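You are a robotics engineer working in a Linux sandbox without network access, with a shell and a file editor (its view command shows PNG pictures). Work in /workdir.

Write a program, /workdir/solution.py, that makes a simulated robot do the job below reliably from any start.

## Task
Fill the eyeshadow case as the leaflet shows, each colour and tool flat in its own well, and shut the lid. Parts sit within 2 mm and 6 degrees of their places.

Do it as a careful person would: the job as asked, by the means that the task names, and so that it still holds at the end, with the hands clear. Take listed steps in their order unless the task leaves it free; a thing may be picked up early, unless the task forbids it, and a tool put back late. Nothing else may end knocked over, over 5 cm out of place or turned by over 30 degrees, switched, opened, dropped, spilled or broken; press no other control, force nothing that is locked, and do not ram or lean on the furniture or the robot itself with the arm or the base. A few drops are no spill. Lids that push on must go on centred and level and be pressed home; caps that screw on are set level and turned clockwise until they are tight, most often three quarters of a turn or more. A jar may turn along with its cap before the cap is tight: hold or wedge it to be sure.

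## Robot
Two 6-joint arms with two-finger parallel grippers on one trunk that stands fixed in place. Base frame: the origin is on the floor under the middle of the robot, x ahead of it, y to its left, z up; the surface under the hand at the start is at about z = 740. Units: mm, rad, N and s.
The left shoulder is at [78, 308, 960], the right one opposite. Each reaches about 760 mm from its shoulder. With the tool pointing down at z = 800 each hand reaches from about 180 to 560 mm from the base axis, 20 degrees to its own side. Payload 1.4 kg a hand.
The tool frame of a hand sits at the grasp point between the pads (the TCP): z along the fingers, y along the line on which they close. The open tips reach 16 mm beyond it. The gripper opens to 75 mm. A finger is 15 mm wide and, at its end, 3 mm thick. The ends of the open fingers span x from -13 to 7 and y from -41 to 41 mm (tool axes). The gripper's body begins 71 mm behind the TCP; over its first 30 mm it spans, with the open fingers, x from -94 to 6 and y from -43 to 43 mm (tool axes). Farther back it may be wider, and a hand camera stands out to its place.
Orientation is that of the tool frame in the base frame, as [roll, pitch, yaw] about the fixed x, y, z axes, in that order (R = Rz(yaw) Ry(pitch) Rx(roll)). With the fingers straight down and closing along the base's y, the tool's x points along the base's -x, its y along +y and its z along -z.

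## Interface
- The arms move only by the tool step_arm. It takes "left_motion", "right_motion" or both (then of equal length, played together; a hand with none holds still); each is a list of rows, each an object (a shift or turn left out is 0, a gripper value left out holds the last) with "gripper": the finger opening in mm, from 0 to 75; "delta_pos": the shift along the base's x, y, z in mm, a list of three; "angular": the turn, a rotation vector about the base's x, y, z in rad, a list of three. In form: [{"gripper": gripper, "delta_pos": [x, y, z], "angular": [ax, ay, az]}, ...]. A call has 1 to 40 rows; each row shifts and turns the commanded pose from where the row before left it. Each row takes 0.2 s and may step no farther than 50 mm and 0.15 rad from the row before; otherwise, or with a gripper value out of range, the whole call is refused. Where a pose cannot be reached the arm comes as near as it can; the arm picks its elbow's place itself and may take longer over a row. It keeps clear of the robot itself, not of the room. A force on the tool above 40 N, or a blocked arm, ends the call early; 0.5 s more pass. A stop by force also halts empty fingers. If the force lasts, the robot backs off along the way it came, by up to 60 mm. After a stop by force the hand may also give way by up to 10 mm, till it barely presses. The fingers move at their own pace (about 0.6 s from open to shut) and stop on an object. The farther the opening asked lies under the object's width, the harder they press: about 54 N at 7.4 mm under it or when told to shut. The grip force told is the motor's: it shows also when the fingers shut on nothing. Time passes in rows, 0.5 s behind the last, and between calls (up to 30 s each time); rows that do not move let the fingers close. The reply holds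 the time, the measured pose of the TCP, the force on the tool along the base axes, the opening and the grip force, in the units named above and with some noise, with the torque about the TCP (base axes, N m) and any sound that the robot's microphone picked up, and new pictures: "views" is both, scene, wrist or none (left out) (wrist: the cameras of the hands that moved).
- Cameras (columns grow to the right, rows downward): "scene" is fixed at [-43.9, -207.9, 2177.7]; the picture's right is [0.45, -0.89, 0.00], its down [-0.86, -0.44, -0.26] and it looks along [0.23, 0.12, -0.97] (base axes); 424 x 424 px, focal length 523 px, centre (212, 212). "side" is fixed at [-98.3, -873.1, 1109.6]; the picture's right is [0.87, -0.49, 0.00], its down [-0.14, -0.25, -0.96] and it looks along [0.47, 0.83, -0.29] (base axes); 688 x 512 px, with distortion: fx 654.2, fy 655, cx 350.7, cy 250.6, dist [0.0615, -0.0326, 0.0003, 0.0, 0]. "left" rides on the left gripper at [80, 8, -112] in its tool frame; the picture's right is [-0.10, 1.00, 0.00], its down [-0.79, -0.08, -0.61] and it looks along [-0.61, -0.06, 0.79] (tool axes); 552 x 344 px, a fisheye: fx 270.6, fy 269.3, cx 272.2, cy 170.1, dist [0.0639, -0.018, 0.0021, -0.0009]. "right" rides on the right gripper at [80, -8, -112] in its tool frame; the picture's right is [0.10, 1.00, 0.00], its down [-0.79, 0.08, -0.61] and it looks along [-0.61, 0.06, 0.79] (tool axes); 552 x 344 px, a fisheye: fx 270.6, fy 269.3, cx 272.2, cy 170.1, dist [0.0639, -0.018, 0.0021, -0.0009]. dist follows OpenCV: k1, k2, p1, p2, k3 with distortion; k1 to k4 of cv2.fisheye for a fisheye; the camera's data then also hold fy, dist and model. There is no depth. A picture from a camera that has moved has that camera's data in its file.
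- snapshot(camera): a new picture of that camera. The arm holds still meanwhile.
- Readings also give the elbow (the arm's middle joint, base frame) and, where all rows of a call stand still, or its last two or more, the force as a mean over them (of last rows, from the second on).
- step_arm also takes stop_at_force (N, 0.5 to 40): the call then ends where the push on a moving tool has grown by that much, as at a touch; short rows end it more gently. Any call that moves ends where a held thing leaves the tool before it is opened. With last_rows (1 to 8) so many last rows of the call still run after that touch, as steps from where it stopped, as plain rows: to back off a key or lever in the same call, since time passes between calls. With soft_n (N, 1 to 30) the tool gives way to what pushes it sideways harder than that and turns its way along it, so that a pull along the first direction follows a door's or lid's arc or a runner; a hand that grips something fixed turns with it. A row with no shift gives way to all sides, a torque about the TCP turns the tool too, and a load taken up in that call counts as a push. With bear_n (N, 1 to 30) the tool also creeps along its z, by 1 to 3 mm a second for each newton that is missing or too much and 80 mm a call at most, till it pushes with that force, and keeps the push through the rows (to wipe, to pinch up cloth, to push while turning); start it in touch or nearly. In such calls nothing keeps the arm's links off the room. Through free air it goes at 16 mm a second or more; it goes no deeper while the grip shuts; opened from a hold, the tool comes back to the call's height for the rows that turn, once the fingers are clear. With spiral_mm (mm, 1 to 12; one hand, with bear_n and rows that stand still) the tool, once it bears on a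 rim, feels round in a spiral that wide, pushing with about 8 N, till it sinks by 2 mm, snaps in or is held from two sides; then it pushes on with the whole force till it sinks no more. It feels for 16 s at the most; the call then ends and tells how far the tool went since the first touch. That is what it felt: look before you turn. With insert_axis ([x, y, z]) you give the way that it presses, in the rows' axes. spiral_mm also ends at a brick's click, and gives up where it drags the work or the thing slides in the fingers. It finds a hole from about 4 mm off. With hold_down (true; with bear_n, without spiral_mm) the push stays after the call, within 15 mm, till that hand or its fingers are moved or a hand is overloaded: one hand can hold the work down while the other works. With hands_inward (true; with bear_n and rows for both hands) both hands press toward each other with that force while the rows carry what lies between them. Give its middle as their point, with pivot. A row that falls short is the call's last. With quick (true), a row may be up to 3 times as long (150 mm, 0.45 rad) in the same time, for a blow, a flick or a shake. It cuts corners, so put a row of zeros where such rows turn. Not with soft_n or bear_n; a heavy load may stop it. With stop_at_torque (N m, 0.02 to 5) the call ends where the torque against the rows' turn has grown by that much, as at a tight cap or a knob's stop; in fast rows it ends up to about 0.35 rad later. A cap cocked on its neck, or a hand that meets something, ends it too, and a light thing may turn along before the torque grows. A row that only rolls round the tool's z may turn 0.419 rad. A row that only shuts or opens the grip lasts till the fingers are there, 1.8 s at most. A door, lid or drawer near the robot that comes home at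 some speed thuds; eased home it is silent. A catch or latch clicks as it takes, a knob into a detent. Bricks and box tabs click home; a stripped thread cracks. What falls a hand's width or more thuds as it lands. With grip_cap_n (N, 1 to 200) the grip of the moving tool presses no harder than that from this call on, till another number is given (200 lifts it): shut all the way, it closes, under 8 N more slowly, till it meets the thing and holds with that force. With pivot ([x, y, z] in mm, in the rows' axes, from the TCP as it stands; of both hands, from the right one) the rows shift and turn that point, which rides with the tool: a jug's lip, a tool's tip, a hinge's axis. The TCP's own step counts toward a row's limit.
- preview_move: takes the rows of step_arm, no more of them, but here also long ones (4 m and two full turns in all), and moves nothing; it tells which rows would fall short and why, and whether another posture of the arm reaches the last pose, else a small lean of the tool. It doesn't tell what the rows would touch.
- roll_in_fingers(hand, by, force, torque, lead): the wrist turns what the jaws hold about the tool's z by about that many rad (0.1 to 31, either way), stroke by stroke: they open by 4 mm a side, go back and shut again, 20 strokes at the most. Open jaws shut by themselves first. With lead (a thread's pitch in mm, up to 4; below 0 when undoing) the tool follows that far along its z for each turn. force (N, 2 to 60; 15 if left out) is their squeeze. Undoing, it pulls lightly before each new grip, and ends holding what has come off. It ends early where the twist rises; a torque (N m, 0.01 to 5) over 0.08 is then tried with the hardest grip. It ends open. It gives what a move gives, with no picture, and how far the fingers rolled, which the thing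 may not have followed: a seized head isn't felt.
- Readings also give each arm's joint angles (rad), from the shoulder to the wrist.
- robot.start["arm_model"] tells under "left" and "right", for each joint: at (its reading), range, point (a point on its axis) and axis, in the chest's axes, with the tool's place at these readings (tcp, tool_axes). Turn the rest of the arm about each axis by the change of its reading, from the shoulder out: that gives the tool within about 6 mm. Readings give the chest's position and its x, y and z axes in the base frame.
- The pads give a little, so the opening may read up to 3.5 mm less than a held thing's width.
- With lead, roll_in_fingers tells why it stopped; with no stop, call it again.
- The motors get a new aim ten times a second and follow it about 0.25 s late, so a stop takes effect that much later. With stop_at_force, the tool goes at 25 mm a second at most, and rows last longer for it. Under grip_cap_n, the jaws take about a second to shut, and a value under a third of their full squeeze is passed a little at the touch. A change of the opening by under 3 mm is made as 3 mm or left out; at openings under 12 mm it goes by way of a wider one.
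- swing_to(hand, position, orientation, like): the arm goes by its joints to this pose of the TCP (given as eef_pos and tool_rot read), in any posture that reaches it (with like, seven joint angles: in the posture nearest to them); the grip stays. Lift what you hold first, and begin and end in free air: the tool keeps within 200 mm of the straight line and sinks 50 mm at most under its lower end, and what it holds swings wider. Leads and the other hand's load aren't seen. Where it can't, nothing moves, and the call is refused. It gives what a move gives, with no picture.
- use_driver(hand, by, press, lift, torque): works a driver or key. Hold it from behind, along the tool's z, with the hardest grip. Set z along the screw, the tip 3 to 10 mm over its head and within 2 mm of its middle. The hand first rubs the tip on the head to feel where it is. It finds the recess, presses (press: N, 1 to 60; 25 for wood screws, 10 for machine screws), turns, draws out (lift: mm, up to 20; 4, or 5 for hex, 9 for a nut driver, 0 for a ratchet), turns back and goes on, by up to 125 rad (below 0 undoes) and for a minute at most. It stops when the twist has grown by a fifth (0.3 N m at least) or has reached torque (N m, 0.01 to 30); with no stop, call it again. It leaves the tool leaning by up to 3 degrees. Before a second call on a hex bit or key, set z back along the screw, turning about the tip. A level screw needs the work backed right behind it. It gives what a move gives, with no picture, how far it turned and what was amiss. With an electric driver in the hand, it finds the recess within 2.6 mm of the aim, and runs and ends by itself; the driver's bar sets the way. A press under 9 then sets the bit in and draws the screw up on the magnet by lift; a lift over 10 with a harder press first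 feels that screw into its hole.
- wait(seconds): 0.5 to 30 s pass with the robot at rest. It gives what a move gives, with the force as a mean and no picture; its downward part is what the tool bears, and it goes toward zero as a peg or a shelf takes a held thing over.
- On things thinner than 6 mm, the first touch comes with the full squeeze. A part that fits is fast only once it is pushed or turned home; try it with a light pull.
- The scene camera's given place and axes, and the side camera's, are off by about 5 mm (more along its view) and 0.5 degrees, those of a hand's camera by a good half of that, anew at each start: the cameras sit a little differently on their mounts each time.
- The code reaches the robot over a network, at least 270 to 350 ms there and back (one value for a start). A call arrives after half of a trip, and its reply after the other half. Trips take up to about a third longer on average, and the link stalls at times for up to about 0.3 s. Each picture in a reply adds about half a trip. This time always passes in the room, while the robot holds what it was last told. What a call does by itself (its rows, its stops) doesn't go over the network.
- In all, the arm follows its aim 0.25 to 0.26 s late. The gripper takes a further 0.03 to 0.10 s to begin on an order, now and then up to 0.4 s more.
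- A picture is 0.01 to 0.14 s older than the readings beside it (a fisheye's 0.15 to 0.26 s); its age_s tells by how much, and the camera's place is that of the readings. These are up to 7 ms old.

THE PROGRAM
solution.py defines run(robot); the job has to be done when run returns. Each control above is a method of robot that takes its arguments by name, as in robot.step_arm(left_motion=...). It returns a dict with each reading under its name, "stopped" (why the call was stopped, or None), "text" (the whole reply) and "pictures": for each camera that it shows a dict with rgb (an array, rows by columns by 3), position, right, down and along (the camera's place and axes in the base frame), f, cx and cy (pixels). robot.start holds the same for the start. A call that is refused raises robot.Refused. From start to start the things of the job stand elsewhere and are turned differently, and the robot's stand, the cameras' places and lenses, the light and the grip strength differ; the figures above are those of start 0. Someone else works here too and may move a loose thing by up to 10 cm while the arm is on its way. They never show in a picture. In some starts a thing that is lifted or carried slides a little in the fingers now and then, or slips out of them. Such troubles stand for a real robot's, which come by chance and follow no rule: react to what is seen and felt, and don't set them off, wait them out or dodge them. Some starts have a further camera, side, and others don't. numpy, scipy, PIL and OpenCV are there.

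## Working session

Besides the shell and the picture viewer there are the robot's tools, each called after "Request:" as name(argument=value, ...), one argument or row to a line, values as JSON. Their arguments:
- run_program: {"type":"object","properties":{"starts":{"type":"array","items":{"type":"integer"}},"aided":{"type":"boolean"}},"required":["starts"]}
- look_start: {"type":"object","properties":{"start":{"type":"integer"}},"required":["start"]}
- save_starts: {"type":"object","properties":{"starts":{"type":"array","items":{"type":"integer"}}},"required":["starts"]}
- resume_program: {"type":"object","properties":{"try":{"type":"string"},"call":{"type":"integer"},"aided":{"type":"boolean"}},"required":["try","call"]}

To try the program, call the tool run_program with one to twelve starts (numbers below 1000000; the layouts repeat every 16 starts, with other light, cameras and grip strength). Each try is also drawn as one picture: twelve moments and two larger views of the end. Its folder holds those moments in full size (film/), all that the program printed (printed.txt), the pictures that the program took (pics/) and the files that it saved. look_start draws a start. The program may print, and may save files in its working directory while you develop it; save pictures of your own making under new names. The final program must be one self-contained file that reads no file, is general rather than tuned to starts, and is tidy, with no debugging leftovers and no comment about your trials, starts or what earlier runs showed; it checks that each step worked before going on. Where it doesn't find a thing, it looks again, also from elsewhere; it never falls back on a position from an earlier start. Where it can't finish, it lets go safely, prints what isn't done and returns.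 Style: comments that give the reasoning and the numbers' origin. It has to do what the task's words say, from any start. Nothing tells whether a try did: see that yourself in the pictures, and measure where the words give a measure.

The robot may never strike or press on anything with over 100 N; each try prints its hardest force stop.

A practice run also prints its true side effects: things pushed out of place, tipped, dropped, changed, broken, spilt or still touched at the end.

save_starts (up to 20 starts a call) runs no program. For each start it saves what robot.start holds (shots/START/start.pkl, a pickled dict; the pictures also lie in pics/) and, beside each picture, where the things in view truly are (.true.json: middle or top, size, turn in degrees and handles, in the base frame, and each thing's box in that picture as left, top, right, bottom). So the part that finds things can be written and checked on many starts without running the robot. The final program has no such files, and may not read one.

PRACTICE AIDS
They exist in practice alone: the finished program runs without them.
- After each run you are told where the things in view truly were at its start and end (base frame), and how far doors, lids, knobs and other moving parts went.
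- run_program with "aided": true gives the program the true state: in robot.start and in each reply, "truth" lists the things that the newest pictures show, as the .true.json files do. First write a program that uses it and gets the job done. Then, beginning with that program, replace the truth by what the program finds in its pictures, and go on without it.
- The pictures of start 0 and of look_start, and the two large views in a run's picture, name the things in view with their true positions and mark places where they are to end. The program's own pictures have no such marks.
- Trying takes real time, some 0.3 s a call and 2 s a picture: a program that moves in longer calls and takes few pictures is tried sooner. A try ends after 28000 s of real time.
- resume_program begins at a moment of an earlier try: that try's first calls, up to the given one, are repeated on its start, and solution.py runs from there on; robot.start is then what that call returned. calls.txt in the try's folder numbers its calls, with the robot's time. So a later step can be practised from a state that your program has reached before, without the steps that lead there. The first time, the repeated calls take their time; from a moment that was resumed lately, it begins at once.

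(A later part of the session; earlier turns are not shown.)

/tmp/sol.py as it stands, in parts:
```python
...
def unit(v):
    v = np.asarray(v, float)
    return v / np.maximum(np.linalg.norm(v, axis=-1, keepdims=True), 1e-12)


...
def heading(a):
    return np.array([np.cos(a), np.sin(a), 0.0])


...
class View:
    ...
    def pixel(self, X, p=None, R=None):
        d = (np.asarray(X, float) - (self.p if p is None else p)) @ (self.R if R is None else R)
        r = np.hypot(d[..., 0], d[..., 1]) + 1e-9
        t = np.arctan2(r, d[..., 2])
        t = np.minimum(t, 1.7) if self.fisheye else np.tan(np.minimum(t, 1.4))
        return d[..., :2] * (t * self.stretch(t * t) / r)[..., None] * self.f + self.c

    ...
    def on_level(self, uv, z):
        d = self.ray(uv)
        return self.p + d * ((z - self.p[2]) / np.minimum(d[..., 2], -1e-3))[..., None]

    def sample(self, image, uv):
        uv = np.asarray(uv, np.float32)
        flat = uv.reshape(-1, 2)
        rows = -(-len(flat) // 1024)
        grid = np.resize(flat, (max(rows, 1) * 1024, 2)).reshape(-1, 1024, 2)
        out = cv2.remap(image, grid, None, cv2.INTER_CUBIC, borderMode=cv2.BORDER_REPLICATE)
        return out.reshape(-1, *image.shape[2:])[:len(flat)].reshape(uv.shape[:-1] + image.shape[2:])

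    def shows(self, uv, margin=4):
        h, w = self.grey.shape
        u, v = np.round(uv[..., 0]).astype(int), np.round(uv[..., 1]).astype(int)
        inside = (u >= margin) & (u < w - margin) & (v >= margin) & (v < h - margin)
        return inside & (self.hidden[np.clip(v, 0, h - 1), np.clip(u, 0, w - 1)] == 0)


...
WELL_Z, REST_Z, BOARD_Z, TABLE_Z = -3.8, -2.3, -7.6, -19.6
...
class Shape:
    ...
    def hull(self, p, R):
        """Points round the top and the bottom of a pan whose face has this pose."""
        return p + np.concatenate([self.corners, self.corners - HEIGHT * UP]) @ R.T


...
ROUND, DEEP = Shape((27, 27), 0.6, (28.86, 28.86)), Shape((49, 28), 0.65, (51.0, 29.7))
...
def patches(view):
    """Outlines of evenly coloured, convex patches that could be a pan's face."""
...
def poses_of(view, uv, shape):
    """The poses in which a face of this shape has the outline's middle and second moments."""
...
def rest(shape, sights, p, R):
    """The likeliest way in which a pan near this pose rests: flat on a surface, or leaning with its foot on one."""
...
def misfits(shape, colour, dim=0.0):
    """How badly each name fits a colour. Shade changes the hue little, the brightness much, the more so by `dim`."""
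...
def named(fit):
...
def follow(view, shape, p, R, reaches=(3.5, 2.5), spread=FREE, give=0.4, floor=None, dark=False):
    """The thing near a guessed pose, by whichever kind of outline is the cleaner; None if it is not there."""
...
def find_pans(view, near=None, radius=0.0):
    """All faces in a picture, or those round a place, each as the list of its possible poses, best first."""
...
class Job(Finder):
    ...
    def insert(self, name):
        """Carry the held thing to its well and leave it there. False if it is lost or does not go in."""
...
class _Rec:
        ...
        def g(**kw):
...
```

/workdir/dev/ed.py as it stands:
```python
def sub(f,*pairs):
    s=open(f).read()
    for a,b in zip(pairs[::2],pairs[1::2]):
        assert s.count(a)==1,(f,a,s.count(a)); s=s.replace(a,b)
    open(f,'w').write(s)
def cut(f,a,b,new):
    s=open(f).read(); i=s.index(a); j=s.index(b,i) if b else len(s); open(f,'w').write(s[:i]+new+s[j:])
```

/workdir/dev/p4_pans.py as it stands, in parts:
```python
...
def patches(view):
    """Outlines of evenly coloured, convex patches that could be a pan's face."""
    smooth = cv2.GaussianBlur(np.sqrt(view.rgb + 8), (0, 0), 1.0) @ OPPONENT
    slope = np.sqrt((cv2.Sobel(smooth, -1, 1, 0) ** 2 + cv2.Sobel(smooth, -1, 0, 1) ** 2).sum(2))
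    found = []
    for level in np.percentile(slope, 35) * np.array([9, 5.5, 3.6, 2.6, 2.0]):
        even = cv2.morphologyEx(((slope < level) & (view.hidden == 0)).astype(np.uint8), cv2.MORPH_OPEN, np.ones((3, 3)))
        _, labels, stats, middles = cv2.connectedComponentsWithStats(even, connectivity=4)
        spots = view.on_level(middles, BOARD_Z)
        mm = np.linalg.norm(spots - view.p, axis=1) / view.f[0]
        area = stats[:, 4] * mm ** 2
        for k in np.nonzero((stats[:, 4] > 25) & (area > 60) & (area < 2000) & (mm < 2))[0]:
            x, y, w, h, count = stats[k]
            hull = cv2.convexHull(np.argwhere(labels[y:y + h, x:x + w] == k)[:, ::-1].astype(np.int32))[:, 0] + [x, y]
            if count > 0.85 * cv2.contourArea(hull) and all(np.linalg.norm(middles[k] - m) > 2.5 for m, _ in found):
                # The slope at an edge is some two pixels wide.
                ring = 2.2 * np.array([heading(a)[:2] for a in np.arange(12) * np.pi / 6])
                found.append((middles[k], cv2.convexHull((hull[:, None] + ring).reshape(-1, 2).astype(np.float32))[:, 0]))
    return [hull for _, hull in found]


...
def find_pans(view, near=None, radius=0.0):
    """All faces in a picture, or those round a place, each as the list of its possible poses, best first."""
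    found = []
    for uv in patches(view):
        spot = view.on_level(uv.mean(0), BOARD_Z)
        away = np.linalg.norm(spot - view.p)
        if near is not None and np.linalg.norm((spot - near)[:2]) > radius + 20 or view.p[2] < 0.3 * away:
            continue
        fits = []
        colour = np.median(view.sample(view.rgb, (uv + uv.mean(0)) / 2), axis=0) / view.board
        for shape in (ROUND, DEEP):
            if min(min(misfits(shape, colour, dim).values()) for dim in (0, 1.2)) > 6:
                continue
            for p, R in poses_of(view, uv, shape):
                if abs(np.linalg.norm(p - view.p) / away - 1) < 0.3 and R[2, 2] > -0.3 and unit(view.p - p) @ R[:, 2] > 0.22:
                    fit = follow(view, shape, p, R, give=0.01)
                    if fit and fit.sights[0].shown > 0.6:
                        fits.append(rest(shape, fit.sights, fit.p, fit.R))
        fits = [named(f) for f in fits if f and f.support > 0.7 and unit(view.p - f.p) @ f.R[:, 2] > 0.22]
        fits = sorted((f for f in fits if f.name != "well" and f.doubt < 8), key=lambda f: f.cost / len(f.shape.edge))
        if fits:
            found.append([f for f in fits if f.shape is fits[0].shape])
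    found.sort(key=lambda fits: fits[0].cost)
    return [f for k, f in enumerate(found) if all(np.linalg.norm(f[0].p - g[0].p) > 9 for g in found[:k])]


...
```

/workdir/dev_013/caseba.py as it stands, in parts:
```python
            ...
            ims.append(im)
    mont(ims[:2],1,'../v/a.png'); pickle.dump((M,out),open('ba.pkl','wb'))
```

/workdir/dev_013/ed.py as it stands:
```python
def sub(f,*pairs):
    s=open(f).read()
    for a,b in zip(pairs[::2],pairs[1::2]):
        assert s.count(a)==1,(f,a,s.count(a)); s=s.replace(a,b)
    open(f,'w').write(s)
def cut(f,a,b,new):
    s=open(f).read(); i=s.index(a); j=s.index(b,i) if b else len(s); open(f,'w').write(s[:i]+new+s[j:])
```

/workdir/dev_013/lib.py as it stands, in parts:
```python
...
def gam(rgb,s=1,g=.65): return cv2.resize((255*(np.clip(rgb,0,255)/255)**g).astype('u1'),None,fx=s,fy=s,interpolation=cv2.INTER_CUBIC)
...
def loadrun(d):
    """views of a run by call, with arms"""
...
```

```bash
cd /workdir/dev && cat > t_tmp.py <<'EOF'
from lib import *
ims=[]
for s,P in (('014_start2',(322,249,-10.6)),('014_start10',(249,307,-10.6))):
    r,get,calls=loadrun(s); n=0
    for c in calls:
        a,v=get(c)
        if a.name!='left': continue
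        uv=v.pixel(np.array(P,float)); d=np.linalg.norm(v.p-P)
        if v.shows(uv[None],8)[0] and d<420:
            f=[x for x in find_pans(v,np.array(P,float),30)]
            print(s,c,uv.round(),round(d),'el',round((v.p[2]-P[2])/d,2),[(x[0].name,round(x[0].doubt,1)) for x in f])
            if not f and n<8 and d<340:
                n+=1; u,w=np.round(uv).astype(int); im=np.pad(v.rgb,((30,30),(30,30),(0,0)))[w:w+60,u:u+60]; im=gam(im,3); cv2.putText(im,str(c),(2,12),0,.45,(0,255,0)); ims.append(im)
ims+=[ims[0]*0]*(-len(ims)%8)
cv2.imwrite('../v/a.png',np.vstack([np.hstack(ims[k:k+8]) for k in range(0,len(ims),8)])[...,::-1])
EOF
python3 t_tmp.py | awk 'NR%2==1' | head -50
```

```text
014_start2 24 [295. 140.] 372 el 0.48 []
014_start2 62 [279. 215.] 378 el 0.47 []
014_start2 70 [262. 125.] 286 el 0.52 []
014_start2 82 [438.  52.] 242 el 0.47 []
014_start2 101 [518.  54.] 350 el 0.4 []
014_start2 139 [152. 179.] 414 el 0.35 [('champagne', np.float64(4.4))]
014_start2 148 [533.  11.] 298 el 0.62 [('yellow', np.float64(1.9))]
014_start2 152 [279.  73.] 221 el 0.5 [('yellow', np.float64(2.6))]
014_start2 162 [279.  71.] 220 el 0.51 [('yellow', np.float64(2.6))]
014_start2 170 [262. 116.] 318 el 0.57 []
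014_start2 174 [247. 151.] 217 el 0.25 []
014_start2 178 [247. 171.] 200 el 0.15 []
014_start2 182 [249. 171.] 200 el 0.15 []
014_start2 189 [222. 137.] 204 el 0.29 []
014_start2 202 [284. 133.] 220 el 0.29 []
014_start2 206 [284. 169.] 206 el 0.15 []
014_start2 210 [285. 170.] 206 el 0.15 []
014_start2 216 [247. 133.] 214 el 0.29 []
014_start10 22 [436. 180.] 398 el 0.29 []
014_start10 58 [380. 151.] 372 el 0.4 []
014_start10 62 [335. 151.] 328 el 0.43 []
014_start10 70 [307.  69.] 276 el 0.51 []
014_start10 124 [447. 160.] 412 el 0.2 []
014_start10 166 [ 65. 162.] 401 el 0.34 []
014_start10 186 [ 61. 165.] 393 el 0.33 []
```

View /workdir/v/a.png

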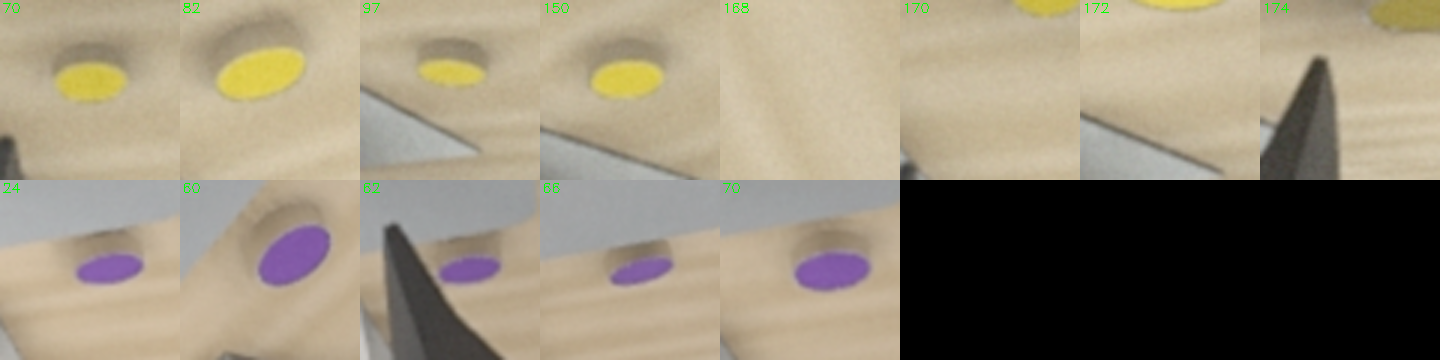

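```bash
cd /workdir/dev && cat > t_tmp.py <<'EOF'
from lib import *
for s,P,cs in (('014_start2',(322,249,-10.6),(24,70,82,97,150)),('014_start10',(249,307,-10.6),(24,60,66,70))):
    r,get,calls=loadrun(s)
    for c in cs:
        a,view=get(c); u0=view.pixel(np.array(P,float)); print(s,c,'board',view.board.round())
        for uv in patches(view):
            if np.linalg.norm(uv.mean(0)-u0)>12: continue
            spot=view.on_level(uv.mean(0),BOARD_Z); away=np.linalg.norm(spot-view.p)
            colour=np.median(view.sample(view.rgb,(uv+uv.mean(0))/2),axis=0)/view.board
            print('  patch',colour,sorted((round(v,1),k) for k,v in misfits(ROUND,colour).items())[:2],round(away))
            for p,R in poses_of(view,uv,ROUND):
                fit=follow(view,ROUND,p,R,give=.01); f2=fit and rest(ROUND,fit.sights,fit.p,fit.R)
                print('     ',round(np.linalg.norm(p-view.p)/away,2),R[:,2],fit and (fit.p,fit.R[:,2],round(fit.support,2)),f2 and (f2.p,round(f2.support,2),named(f2).name,round(f2.doubt,1)))
EOF
python3 t_tmp.py | cut -c1-230
```

```text
014_start2 24 board [150. 157. 159.]
  patch [1.33 1.12 0.82] [(np.float64(5.1), 'metal'), (np.float64(6.2), 'white')] 383
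      0.4 [-0.67  0.03 -0.74] None None
      0.4 [0.22 0.   0.97] None None
014_start2 70 board [117. 125. 128.]
  patch [1.59 1.33 0.29] [(np.float64(1.0), 'yellow'), (np.float64(6.6), 'orange')] 275
      1.31 [-0.87  0.14 -0.47] None None
      1.31 [ 0.03 -0.01  1.  ] None None
014_start2 82 board [107. 113. 119.]
  patch [1.94 1.62 0.36] [(np.float64(2.2), 'yellow'), (np.float64(7.0), 'orange')] 227
      1.33 [-0.84  0.11 -0.54] None None
      1.33 [0.03 0.01 1.  ] (array([334.63, 246.09, -23.68]), array([ 0.01, -0.  ,  1.  ]), np.float64(0.73)) (array([311.65, 249.33, -10.61]), np.float64(1.0), 'yellow', np.float64(3.4))
014_start2 97 board [144. 152. 152.]
014_start2 150 board [146. 154. 156.]
  patch [1.38 1.15 0.25] [(np.float64(0.9), 'yellow'), (np.float64(6.5), 'orange')] 272
      1.42 [-0.69  0.51 -0.51] None None
      1.42 [-0.   -0.02  1.  ] None None
014_start10 24 board [142. 145. 144.]
014_start10 60 board [138. 140. 141.]
  patch [0.66 0.37 0.94] [(np.float64(0.2), 'purple'), (np.float64(8.7), 'well')] 273
      1.2 [-0.83  0.3  -0.47] (array([256.83, 313.18, -13.95]), array([-0.84,  0.31, -0.44]), np.float64(1.0)) (array([247.23, 316.73,  -7.6 ]), np.float64(1.0), 'purple', np.float64(2.5))
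      1.2 [ 0.03 -0.    1.  ] None None
014_start10 66 board [128. 130. 131.]
014_start10 70 board [135. 137. 136.]
  patch [0.68 0.38 0.99] [(np.float64(0.1), 'purple'), (np.float64(9.0), 'well')] 271
      1.25 [-0.86  0.04 -0.51] (array([260.61, 313.58, -16.4 ]), array([-0.87,  0.05, -0.48]), np.float64(0.94)) (array([246.12, 314.23,  -7.89]), np.float64(1.0), 'purple', np.float64(2.7))
      1.25 [ 0.03 -0.    1.  ] None None
```

```bash
cd /workdir/dev && python3 - <<'EOF'
import sys; sys.path.insert(0,'/workdir/dev')
from ed import *
sub('p4_pans.py','''                # The slope at an edge is some two pixels wide.
                ring = 2.2 * np.array([heading(a)[:2] for a in np.arange(12) * np.pi / 6])
                found.append((middles[k], cv2.convexHull((hull[:, None] + ring).reshape(-1, 2).astype(np.float32))[:, 0]))
    return [hull for _, hull in found]
''','''                found.append((middles[k], hull.astype(float)))
    return [hull for _, hull in found]


def widened(uv, pixels):
    ring = pixels * np.array([heading(a)[:2] for a in np.arange(12) * np.pi / 6])
    return cv2.convexHull((uv[:, None] + ring).reshape(-1, 2).astype(np.float32))[:, 0]
''','''            for p, R in poses_of(view, uv, shape):
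                if abs(np.linalg.norm(p - view.p) / away - 1) < 0.3 and R[2, 2] > -0.3 and unit(view.p - p) @ R[:, 2] > 0.22:
                    fit = follow(view, shape, p, R, give=0.01)
                    if fit and fit.sights[0].shown > 0.6:
                        fits.append(rest(shape, fit.sights, fit.p, fit.R))
        fits = [named(f) for f in fits if f and f.support > 0.7 and unit(view.p - f.p) @ f.R[:, 2] > 0.22]
''','''            # A patch ends two to four pixels inside its edge, the farther the stronger the contrast.
            for p, R in (pose for pixels in (2.2, 3.7) for pose in poses_of(view, widened(uv, pixels), shape)):
                if any(f.shape is shape and f.support > 0.9 and f.R[:, 2] @ R[:, 2] > 0.96 for f in fits):
                    continue
                if abs(np.linalg.norm(p - view.p) / away - 1) < 0.3 and R[2, 2] > -0.3 and unit(view.p - p) @ R[:, 2] > 0.22:
                    fit = follow(view, shape, p, R, give=0.01)
                    fit = fit and fit.sights[0].shown > 0.6 and rest(shape, fit.sights, fit.p, fit.R)
                    if fit and fit.support > 0.7 and fit.R[2, 2] > -0.25 and unit(view.p - fit.p) @ fit.R[:, 2] > 0.22:
                        fits.append(named(fit))
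''','''            found.append([f for f in fits if f.shape is fits[0].shape])
''','''            found.append([f for k, f in enumerate(fits) if f.shape is fits[0].shape and all(f.R[:, 2] @ g.R[:, 2] < 0.99 for g in fits[:k])])
''')
EOF
cat > t_tmp.py <<'EOF'
from lib import *
for s,P,cs in (('014_start2',(322,249,-10.6),(24,62,70,82,97,101,150)),('014_start10',(249,307,-10.6),(22,24,58,60,62,66,70))):
    r,get,calls=loadrun(s)
    for c in cs:
        a,view=get(c); t=time.time(); F=find_pans(view)
        print(s,c,round(time.time()-t,1),len(F),[[(x.name,x.p.round(),round(np.degrees(x.tilt)),round(x.doubt,1)) for x in f] for f in F if np.linalg.norm(f[0].p-P)<30])
EOF
python3 t_tmp.py | sed 's/np.float64//g; s/array//g' | cut -c1-230
```

```text
014_start2 24 1.6 7 []
014_start2 62 1.2 5 []
014_start2 70 0.8 5 [[('yellow', ([315., 250., -11.]), 0, (2.7))]]
014_start2 82 0.5 3 [[('yellow', ([312., 249., -11.]), 0, (3.4))]]
014_start2 97 0.8 1 []
014_start2 101 1.1 4 []
014_start2 150 1.2 4 [[('yellow', ([316., 252., -11.]), 0, (2.7))]]
014_start10 22 1.7 4 []
014_start10 24 1.3 3 []
014_start10 58 2.3 4 []
014_start10 60 2.2 11 [[('purple', ([253., 315., -11.]), 0, (1.7))]]
014_start10 62 1.3 4 []
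014_start10 66 1.1 1 []
014_start10 70 1.3 5 [[('purple', ([252., 314., -11.]), 0, (1.6))]]
```

```bash
cd /workdir/runs; ls -d 013*; for d in 013*; do grep -E ' (free|down[0-9]+) ' $d/log.txt | sed -E 's/tau \[[^]]*\]//' | cut -c1-150; done; grep -h ' press ' 013_start0/log.txt | cut -c1-140
```

```text
013_start0
013_start11
013_start9
31 84 free lag [ -5.  16.   4. -11.  -7.  -7.]  F [-0.1 -0.2  1.8] tip [ -63.   -199.74   -1.35]
32 87 down8 lag [ -0.  19.   3. -30.  -1.  -1.]  F [-1.32 -0.03  5.02] tip [ -62.12 -199.76   -8.86]
33 89 down14 lag [  0.  36.   7. -51.  -1.  -0.]  F [-2.05  0.02 10.37] tip [ -62.11 -199.77   -8.86]
34 91 down20 lag [ -1.  51.  14. -77.  -1.  -1.]  F [-3.68 -0.19 14.74] tip [ -62.09 -199.77   -8.92]
35 94 down30 lag [   0.   77.   24. -117.   -1.   -0.]  F [-3.44 -0.08 21.67] tip [ -62.06 -199.78   -8.99]
36 96 down40 lag [   0.   98.   37. -164.   -1.   -0.]  F [-3.85 -0.11 29.64] tip [ -62.56 -199.76   -9.56]
55 138 free lag [ 3. 16. -0. -6. -5.  8.]  F [-1.4 -0.7  1.1] tip [ 150.17 -180.14   -0.77]
56 140 down8 lag [ -1.  21.   7. -30.  -3.  -1.]  F [-2.05 -0.29  3.98] tip [ 149.71 -180.11   -5.65]
57 143 down14 lag [ -1.  34.  10. -45.  -2.   1.]  F [-3.66  0.17  6.76] tip [ 149.72 -180.11   -5.85]
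58 145 down20 lag [ -2.  46.  13. -60.  -3.   0.]  F [-4.37 -0.4   9.38] tip [ 149.83 -180.11   -6.25]
59 147 down30 lag [ -1.  69.  16. -86.  -2.   1.]  F [-7.06 -0.19 14.13] tip [ 149.92 -180.1    -6.55]
60 150 down40 lag [   0.   92.   18. -111.   -3.    0.]  F [-11.92  -0.48  18.94] tip [ 150.11 -180.1    -6.75]
43 113 press 0 [-48.82  42.42  12.05] (0.48 -0.06 1.16) [  4.12  12.26  10.69 -15.4    1.11  -1.48] ()
44 115 press 5 [-48.24  41.59  10.56] (-2.96 4.93 2.99) [  4.01  17.95  14.65 -21.07   2.23  -1.6 ] ()
45 116 press 10 [-48.23  41.49  10.26] (-2.31 3.94 5.30) [  3.89  25.04  20.48 -33.99   2.22  -1.72] ()
46 118 press 15 [-48.23  41.49  10.16] (-0.62 1.73 6.53) [  3.89  33.08  25.34 -46.88   2.22  -1.72] ()
47 120 press 20 [-48.34  41.63   9.76] (-0.92 1.53 8.95) [  4.42  41.8   27.66 -57.94   2.27  -1.19] ()
48 122 press 25 [-48.33  41.62   9.56] (1.42 -0.93 10.44) [  4.14  50.15  31.51 -70.14   2.24  -1.47] ()
49 124 press 30 [-48.33  41.59   9.26] (1.30 -0.62 13.06) [  3.85  58.62  34.73 -81.82   2.22  -1.76] ()
50 126 press 35 [-48.42  41.4    9.16] (-1.36 2.78 13.93) [  3.44  67.25  38.46 -94.17   2.19  -2.17] ()
51 128 press 40 [-48.44  41.41   8.86] (0.02 0.41 15.79) [   3.73   76.39   40.39 -105.25    2.21   -1.88] ()
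52 129 press 45 [-48.34  41.29   8.66] (-0.46 1.65 17.27) [   3.48   85.08   43.59 -117.13    2.19   -2.13] ()
53 131 press 50 [-48.42  41.3    8.36] (-2.63 4.90 18.38) [   3.32   94.93   44.12 -127.5     2.18   -2.29] ()
54 134 press 60 [-48.42  41.2    7.86] (-2.21 4.15 21.72) [   3.19  114.52   45.77 -148.73    2.17   -2.42] ()
```

```bash
cd /workdir; ls; ls dev; wc dev/p*.py
```

```text
dev
dev_010
dev_013
pics
runs
shots
solution.py
start0
tr.py
v
ba.pkl
build.py
cal.pkl
cam.py
caseba.py
devtail.py
e_drift.py
e_lid.py
e_mix.py
e_run.py
e_spiral.py
e_step.py
ed.py
ex3.py
ex4.py
exh.py
exhead.py
fba.py
fing.py
kfit.py
kin.py
lib.py
mine.py
mine2.py
mine3.py
mkviews.py
mont.py
p1_core.py
p2_model.py
p3_arm.py
p4_pans.py
p5_room.py
p6_move.py
p7_plan.py
p8_find.py
p9_job.py
prof.py
rows.pkl
t_cal.py
t_cal2.py
t_casemove.py
t_col.py
t_joint.py
t_k.py
t_lid.py
t_pan.py
t_plan.py
t_rows.py
t_sit.py
t_tmp.py
t_tmp2.py
t_tool.py
t_trim.py
t_v.py
t_wells.py
views.pkl
   237   1448  10544 dev/p1_core.py
   206   1563  10488 dev/p2_model.py
   239   1696  13013 dev/p3_arm.py
   299   2240  16471 dev/p4_pans.py
    66    568   3814 dev/p5_room.py
   191   1459  10987 dev/p6_move.py
   258   2134  13661 dev/p7_plan.py
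   210   1337  11077 dev/p8_find.py
   347   1954  16752 dev/p9_job.py
    21     52   1081 dev/prof.py
  2074  14451 107888 total
```

```bash
cd /workdir; cat dev/p7_plan.py
```

```text
# ---------------------------------------------------------------- choosing grips and places

def axes_from(y, z):
    return np.c_[np.cross(y, z), y, z]


class Grip:
    """A tool pose (p, R) that takes a thing at the pose `found`, and the thing's width and pose in the fingers."""

    def __init__(self, arm, shape, found, p, R, width, cost, kind):
        self.arm, self.shape, self.found, self.p, self.R = arm, shape, found, p, R
        self.width, self.cost, self.kind = width, cost, kind
        self.hold(*found, p, R)

    def hold(self, at, axes, p, R):
        self.at, self.axes = (at - p) @ R, R.T @ axes

    def tool(self, at, axes):
        """The tool's pose when the thing has this one."""
        R = axes @ self.axes.T
        return at - R @ self.at, R

    def thing(self):
        """The thing's pose now."""
        p, R = self.arm.pose()
        return p + R @ self.at, R @ self.axes


def grounded(fit):
    """A thing that lies about level on firm ground is taken with the fingertips set on that ground.

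    That fixes their height far better than the arm can in the air.
    """
    return fit.tilt < 0.26 and fit.floor <= 0


def bite(fit, at, normal, R, width):
    """Where the tool, turned so, gets the most of a thing's side between its pads: the place, and a cost."""
    middle = at - normal * HEIGHT / 2
    down = unit(-UP + R[2, 1] * R[:, 1])
    points = np.concatenate([finger_points(width), finger_points(width + fit.shape.slack)]) @ R.T
    starts = middle - R @ [1, 0, TIP] + np.arange(-7, 7.1)[:, None] * np.cross(down, R[:, 1])
    X = starts[:, None] + points
    gap, limit = (0, 12) if grounded(fit) else (2, 2 if fit.flat else 4)
    deepest = np.minimum((X[..., 2] - ground(X, 2) - gap).min(1) / -down[2], limit)
    places = starts + deepest[:, None] * down
    x, _, z = np.moveaxis((middle + np.arange(-4, 4.1)[:, None] * normal - places[:, None]) @ R, -1, 0)
    # How far points up the thing's side lie within the pad, whose rear edge slants by 48 degrees.
    depth = np.minimum.reduce([TIP - z, 6.2 - x, 0.74 * (x + 4.3) + 0.67 * (TIP - z)])
    held = np.clip(0.4 + depth / 3, 0, 1).sum(1) - 0.01 * np.abs(x[:, 4] - 1)
    if fit.shape.tool and fit.floor != WELL_Z:
        held -= 2 * np.maximum(2.3 - depth[:, 4], 0)
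    best = held.argmax()
    return places[best], np.inf if held[best] < 1.8 else 0.4 * max(0, 7 - held[best]) ** 2


def grips(room, arm, fit):
    """All ways for an arm to take a thing by two opposite sides."""
    shape = fit.shape
    if shape.tool:
        # A round handle can be taken with any lean about its axis.
        frames = [fit.R @ turn([lean, 0, 0]) for lean in rad([0, 9, -9, 17, -17, 24, -24, 30, -30, 36, -36])]
        sides = [(axes, way * axes[:, 1], HEIGHT, way) for axes in frames for way in (-1, 1)]
        pitches = [0, 12, 24, 35, -12, -24]
    else:
        spin = arm.bearing(fit.p) - np.arctan2(fit.R[1, 0], fit.R[0, 0]) if shape.round and fit.flat else 0.0
        count = 24 if shape.round else 4
        sides = [(fit.R, fit.R @ heading(spin + 2 * np.pi * k / count), 2 * shape.half[k % 2], 0 if shape.round else k)
                 for k in range(count)]
        pitches = [0, 7, 14, 21, 27, 33, 38, 43, 47, 50, -10, -20, -30, -38] if fit.tilt < 0.26 else np.arange(-135, 136, 15)
    for axes, y, width, kind in sides:
        at = fit.p + (axes[:, 2] - fit.R[:, 2]) * HEIGHT / 2
        for pitch in pitches:
            R = axes_from(y, turn(-y * rad(pitch)) @ -axes[:, 2])
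            if R[2, 2] > -0.5 or abs(y[2]) > 0.6 or arm.effort(at - R[:, 2] * TIP - 8 * heading(arm.bearing(at)), R) == np.inf:
                continue
            p, cost = bite(fit, at, axes[:, 2], R, width)
            cost += arm.effort(p, R)
            if cost < np.inf:
                cost += room.crowding(p, R, width + shape.slack, fit.p, low=True)
            if cost < np.inf:
                yield Grip(arm, shape, (at, axes), p, R, width, cost, (kind, pitch))


def lowest(shape, at, axes, z):
    """The place `at`, raised or lowered till the thing's lowest point is at height z."""
    return at + UP * (z - shape.hull(at, axes)[:, 2].min())


class Entry:
    """A way into a well, which leaves a thing only 0.9 mm of play: less than the arm's scatter.

    So the thing comes down tilted by `slope` and some mm short, where its low edge cannot miss the well, and is
    then drawn `ahead` till that edge meets the wall. Let go there, it drops in. All is relative to the case.
    """

    def __init__(self, grip, name, level, slope, ahead):
        self.axes, self.ahead = turn(np.cross(UP, slope)) @ level, unit(ahead)
        self.at = lowest(grip.shape, WELL[name] + HEIGHT * self.axes[:, 2], self.axes, 0.0)
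        self.suit(grip)
        self.cost = 1.5 * max(0, 3.2 - self.dip) ** 2 + 4 * np.linalg.norm(slope) if self.dip > 1.5 else np.inf

    def suit(self, grip):
        """The edge dips till the fingertips meet the case, or the thing's underside the rim."""
        p, R = grip.tool(self.at, self.axes)
        self.dip = min((p + finger_points(grip.width) @ R.T)[:, 2].min(), 3.3)

    def pose(self, short=0.0):
        return case.pose(self.at - short * self.ahead - self.dip * UP, self.axes)


SHORT = 4.2


def entries(room, grip, name):
    """Ways to bring a held thing into its well, best first."""
    shape, arm, seat, found = grip.shape, grip.arm, case.seat(name)[0], []
    closing = grip.axes[1]
    if shape.round:
        spins = arm.bearing(seat) - np.arctan2(case.R[1, 0], case.R[0, 0]) + rad([0, -20, 20, -45, 45, -70, 70, -90, 90])
        ways = [(turn(UP * (spin + np.pi / 2 - np.arctan2(closing[1], closing[0]))), [rad(a) * heading(spin) * way for a in (13, 16)],
                 heading(spin) * way) for spin in spins for way in (-1, 1)]
    elif shape.tool:
        ways = [(SEATED, [-rad(a) * SEATED[:, 0] for a in (6, 8, 10, 12, 14, 16)], -SEATED[:, 0])]
    else:
        # A corner goes first. The drop from finger to finger is the smaller one, as it lowers a fingertip.
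        drops = [np.where(np.abs(closing[:2]) > 0.7, 3.0, drop) / (2 * shape.half) for drop in (4.5, 6.0, 7.5)]
        ways = [(level, [level[:, :2] @ (drop * (a, b)) for drop in drops], level[:, :2] @ (a, b))
                for level in (SEATED, SEATED.T) for a in (-1, 1) for b in (-1, 1)]
    for level, slopes, ahead in ways:
        entry = min((Entry(grip, name, level, slope, ahead) for slope in slopes), key=lambda e: e.cost)
        entry.cost += arm.effort(*grip.tool(*entry.pose())) if entry.cost < np.inf else 0
        found.append(entry)
    best = np.inf
    for entry in sorted(found, key=lambda e: e.cost):
        entry.cost += np.inf if entry.cost >= best else max(
            room.crowding(*grip.tool(*entry.pose(short)), grip.width + slack, seat, low=True) for short, slack in ((SHORT, 0), (0, 10)))
        best = min(best, entry.cost)
    return sorted((e for e in found if e.cost < np.inf), key=lambda e: e.cost)


def resting_places(room, arms, goal, fit):
    """Free spots on the board for a thing, and their cost by how well one arm reaches both them and the goal."""
    x, y = np.meshgrid(np.arange(-82, 171, 21.0), np.arange(-315, 316, 21.0))
    X = np.stack([x.ravel(), y.ravel(), np.full(x.size, BOARD_Z + HEIGHT)], 1)
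    size = fit.shape.half[0] if fit.shape.round else np.linalg.norm(fit.shape.half)
    gap = np.minimum.reduce([room.gap(X, fit.p), case.distance(X), 10 - outside(X, *BOARD)]) - size
    far = np.min([np.maximum(np.linalg.norm((X - a.base())[:, :2], axis=1), np.linalg.norm((goal - a.base())[:2])) for a in arms], 0)
    cost = (np.maximum(far - 470, 0) / 70) ** 2 + np.linalg.norm(X - fit.p, axis=1) / 300 + 3 * np.maximum(0, 1 - gap / 35) ** 2
    return X[gap > 12], cost[gap > 12]


def landings(fit):
    """The tilts of a thing's seen side at which it may be let go, each with a cost.

    Up to 45 degrees it falls flat. A pan that lies face down cannot be turned that far in one go, since the hand
    only swings through some 90 degrees over the board; it is first stood on its rim, where it has 18 degrees' grace.
    """
    flat = [(tilt, (tilt / 20) ** 2) for tilt in ([0] if fit.flat and fit.name != "metal" else [0, 15, -15, 30, -30, 45, -45])]
    if fit.name != "metal":
        return flat
    upright = [(way * tilt, 5 + ((tilt - 90) / 7) ** 2) for way in (-1, 1) for tilt in (80, 85, 90)]
    return [(180 + tilt, cost) for tilt, cost in flat] + (upright if fit.tilt < 1.3 else [])


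def lay_downs(room, grip, spots, tilts):
    """Ways to set a held thing down on the board with one of these tilts, best first: (cost, its place, its axes)."""
    arm, shape, found = grip.arm, grip.shape, []
    places, costs = spots
    reach = np.linalg.norm((places - arm.base())[:, :2], axis=1)
    normal = grip.axes[:, 2]
    for tilt, extra in tilts:
        # The thing's normal lies in the plane of the pads; the tool's pitch sets its tilt.
        pitch = wrap(np.arctan2(normal[0], -normal[2]) + rad(tilt))
        if not rad(-48) < pitch < rad(54):
            continue
        middle = 380 + 160 * np.sin(pitch)
        for k in np.argsort(costs + (np.maximum(np.abs(reach - middle) - 100, 0) / 50) ** 2)[:4]:
            for yaw in arm.bearing(places[k]) + rad([0, -45, 45, -90, 90]):
                axes = tool_axes(yaw, pitch) @ grip.axes
                at = lowest(shape, places[k], axes, BOARD_Z)
                p, R = grip.tool(at, axes)
                drop = max(0, BOARD_Z + 0.5 - (p + finger_points(grip.width) @ R.T)[:, 2].min())
                cost = costs[k] + 0.5 * arm.effort(p, R) + 0.3 * drop + extra
                if cost < min(f[0] for f in found + [(np.inf,)]):
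                    found.append((cost + room.crowding(p + drop * UP, R, grip.width + 12, at, low=True), at + drop * UP, axes))
    return sorted((f for f in found if f[0] < np.inf), key=lambda f: f[0])


def shoves(room, arm, fit):
    """Ways to push a flat thing that lies too far off for a grip: (cost, the tool's places at both ends, its axes).

    A push is worth what it gains toward the arm, or what it lets a second push, straight inward, gain. So a thing
    behind the board's edge is first sent round its corner.
    """
    size, lengths = np.linalg.norm(fit.shape.corners, axis=1).max(), np.arange(0, 81, 5.0)

    def free(start, way):
        X = start + lengths[1:, None] * way
        # What it nearly touches already may stay that near; fingers need room beside it in the end.
        clear = (ground(X, size - 1) <= fit.floor) & (ground(X) >= fit.floor)
        clear &= room.gap(X, fit.p) > min(size + 6, room.gap(start[None], fit.p)[0] - 1)
        return lengths[:np.argmin(np.r_[clear, False]) + 1]

    def remoteness(p):
        walled = (ground(p, size + 8) > fit.floor) + (room.gap(p[None], fit.p)[0] < size + 15)
        return max(np.linalg.norm((p - arm.base())[:2]), 630) + 10 * walled

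    def prospects(p):
        inward = -heading(arm.bearing(p))
        return np.array([remoteness(p), min(remoteness(p + more * inward) for more in free(p, inward))])

    bearing, now = arm.bearing(fit.p), prospects(fit.p)
    for way in map(heading, bearing + np.arange(3, 14) * np.pi / 8):
        gain, length = min(((min(prospects(fit.p + length * way) - now + [0, 15]) + 0.1 * length, length)
                            for length in free(fit.p, way)[2:]), default=(0, 0))
        for pitch in rad([20, 30, 38, 44, 48, 52, 55, 58]) if gain < -8 else ():
            # A flat face of the shut fingers, their front or a back, stands square to the push.
            z = tool_axes(bearing, pitch)[:, 2]
            face = unit(way - UP * (way @ z) / z[2])
            for y in (face, -face, np.cross(z, face)):
                R = axes_from(y, z)
                tips = (finger_points(0) @ R.T)[finger_points(0)[:, 2] == TIP]
                p = fit.p - way * (size + 7 + 6 * max(0, -face[2]) + (tips @ way).max())
                p = p - np.cross(UP, way) * (tips @ np.cross(UP, way)).mean() + UP * (fit.floor - tips[:, 2].min() - p[2])
                end = p + (length + 7) * way
                cost = gain / 8 + arm.effort(p, R) + 0.3 * arm.effort(end, R)
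                if cost < np.inf and all(tip_height(at, R, 0) > -0.5 for at in (p, end)):
                    cost += max(room.crowding(at, R, 0, fit.p, low=True) for at in np.linspace(p, end, 4))
                    yield cost, p, end, R


def tip_height(p, R, width):
    """How far the fingers are from the ground under them."""
    X = p + finger_points(width) @ R.T
    return (X[:, 2] - ground(X)).min()


STRADDLE = 60.0  # the opening round the lid's side, which is 8 mm deep with its skirt


def straddle(arm, angle, radius, ahead):
    """A tool pose with a finger on either face of the lid, coming in over the lid's side edge.

    The fingers point inward, `ahead`, and the more down the lower the lid is, so that the hand stays off the board.
    They roll only three quarters as far as the lid turns, which keeps the wrist within its range.
    """
    share = angle / LID_OPEN
    z = unit([ahead + 0.2 * share, -arm.side, 0.55 * share - 0.95])
    rolled = np.pi / 2 + 0.75 * (angle - np.pi / 2)
    across_lid = arm.side * np.array([np.sin(rolled), 0, np.cos(rolled)])
    R = axes_from(unit(np.cross(np.cross(z, across_lid), z)), z)
    # Both tips are 18 mm or more inside the edge, and the lid's plane runs midway between the fingers' ends.
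    inset = 18 + abs(R[1, 1]) * STRADDLE / 2
    p = HINGE + radius * np.array([-np.cos(angle), 0, np.sin(angle)]) + [0, arm.side * (CASE[1] - inset / 2), 0]
    return case.pose(p + z * (inset / 2 / abs(z[1]) - TIP), R)
```

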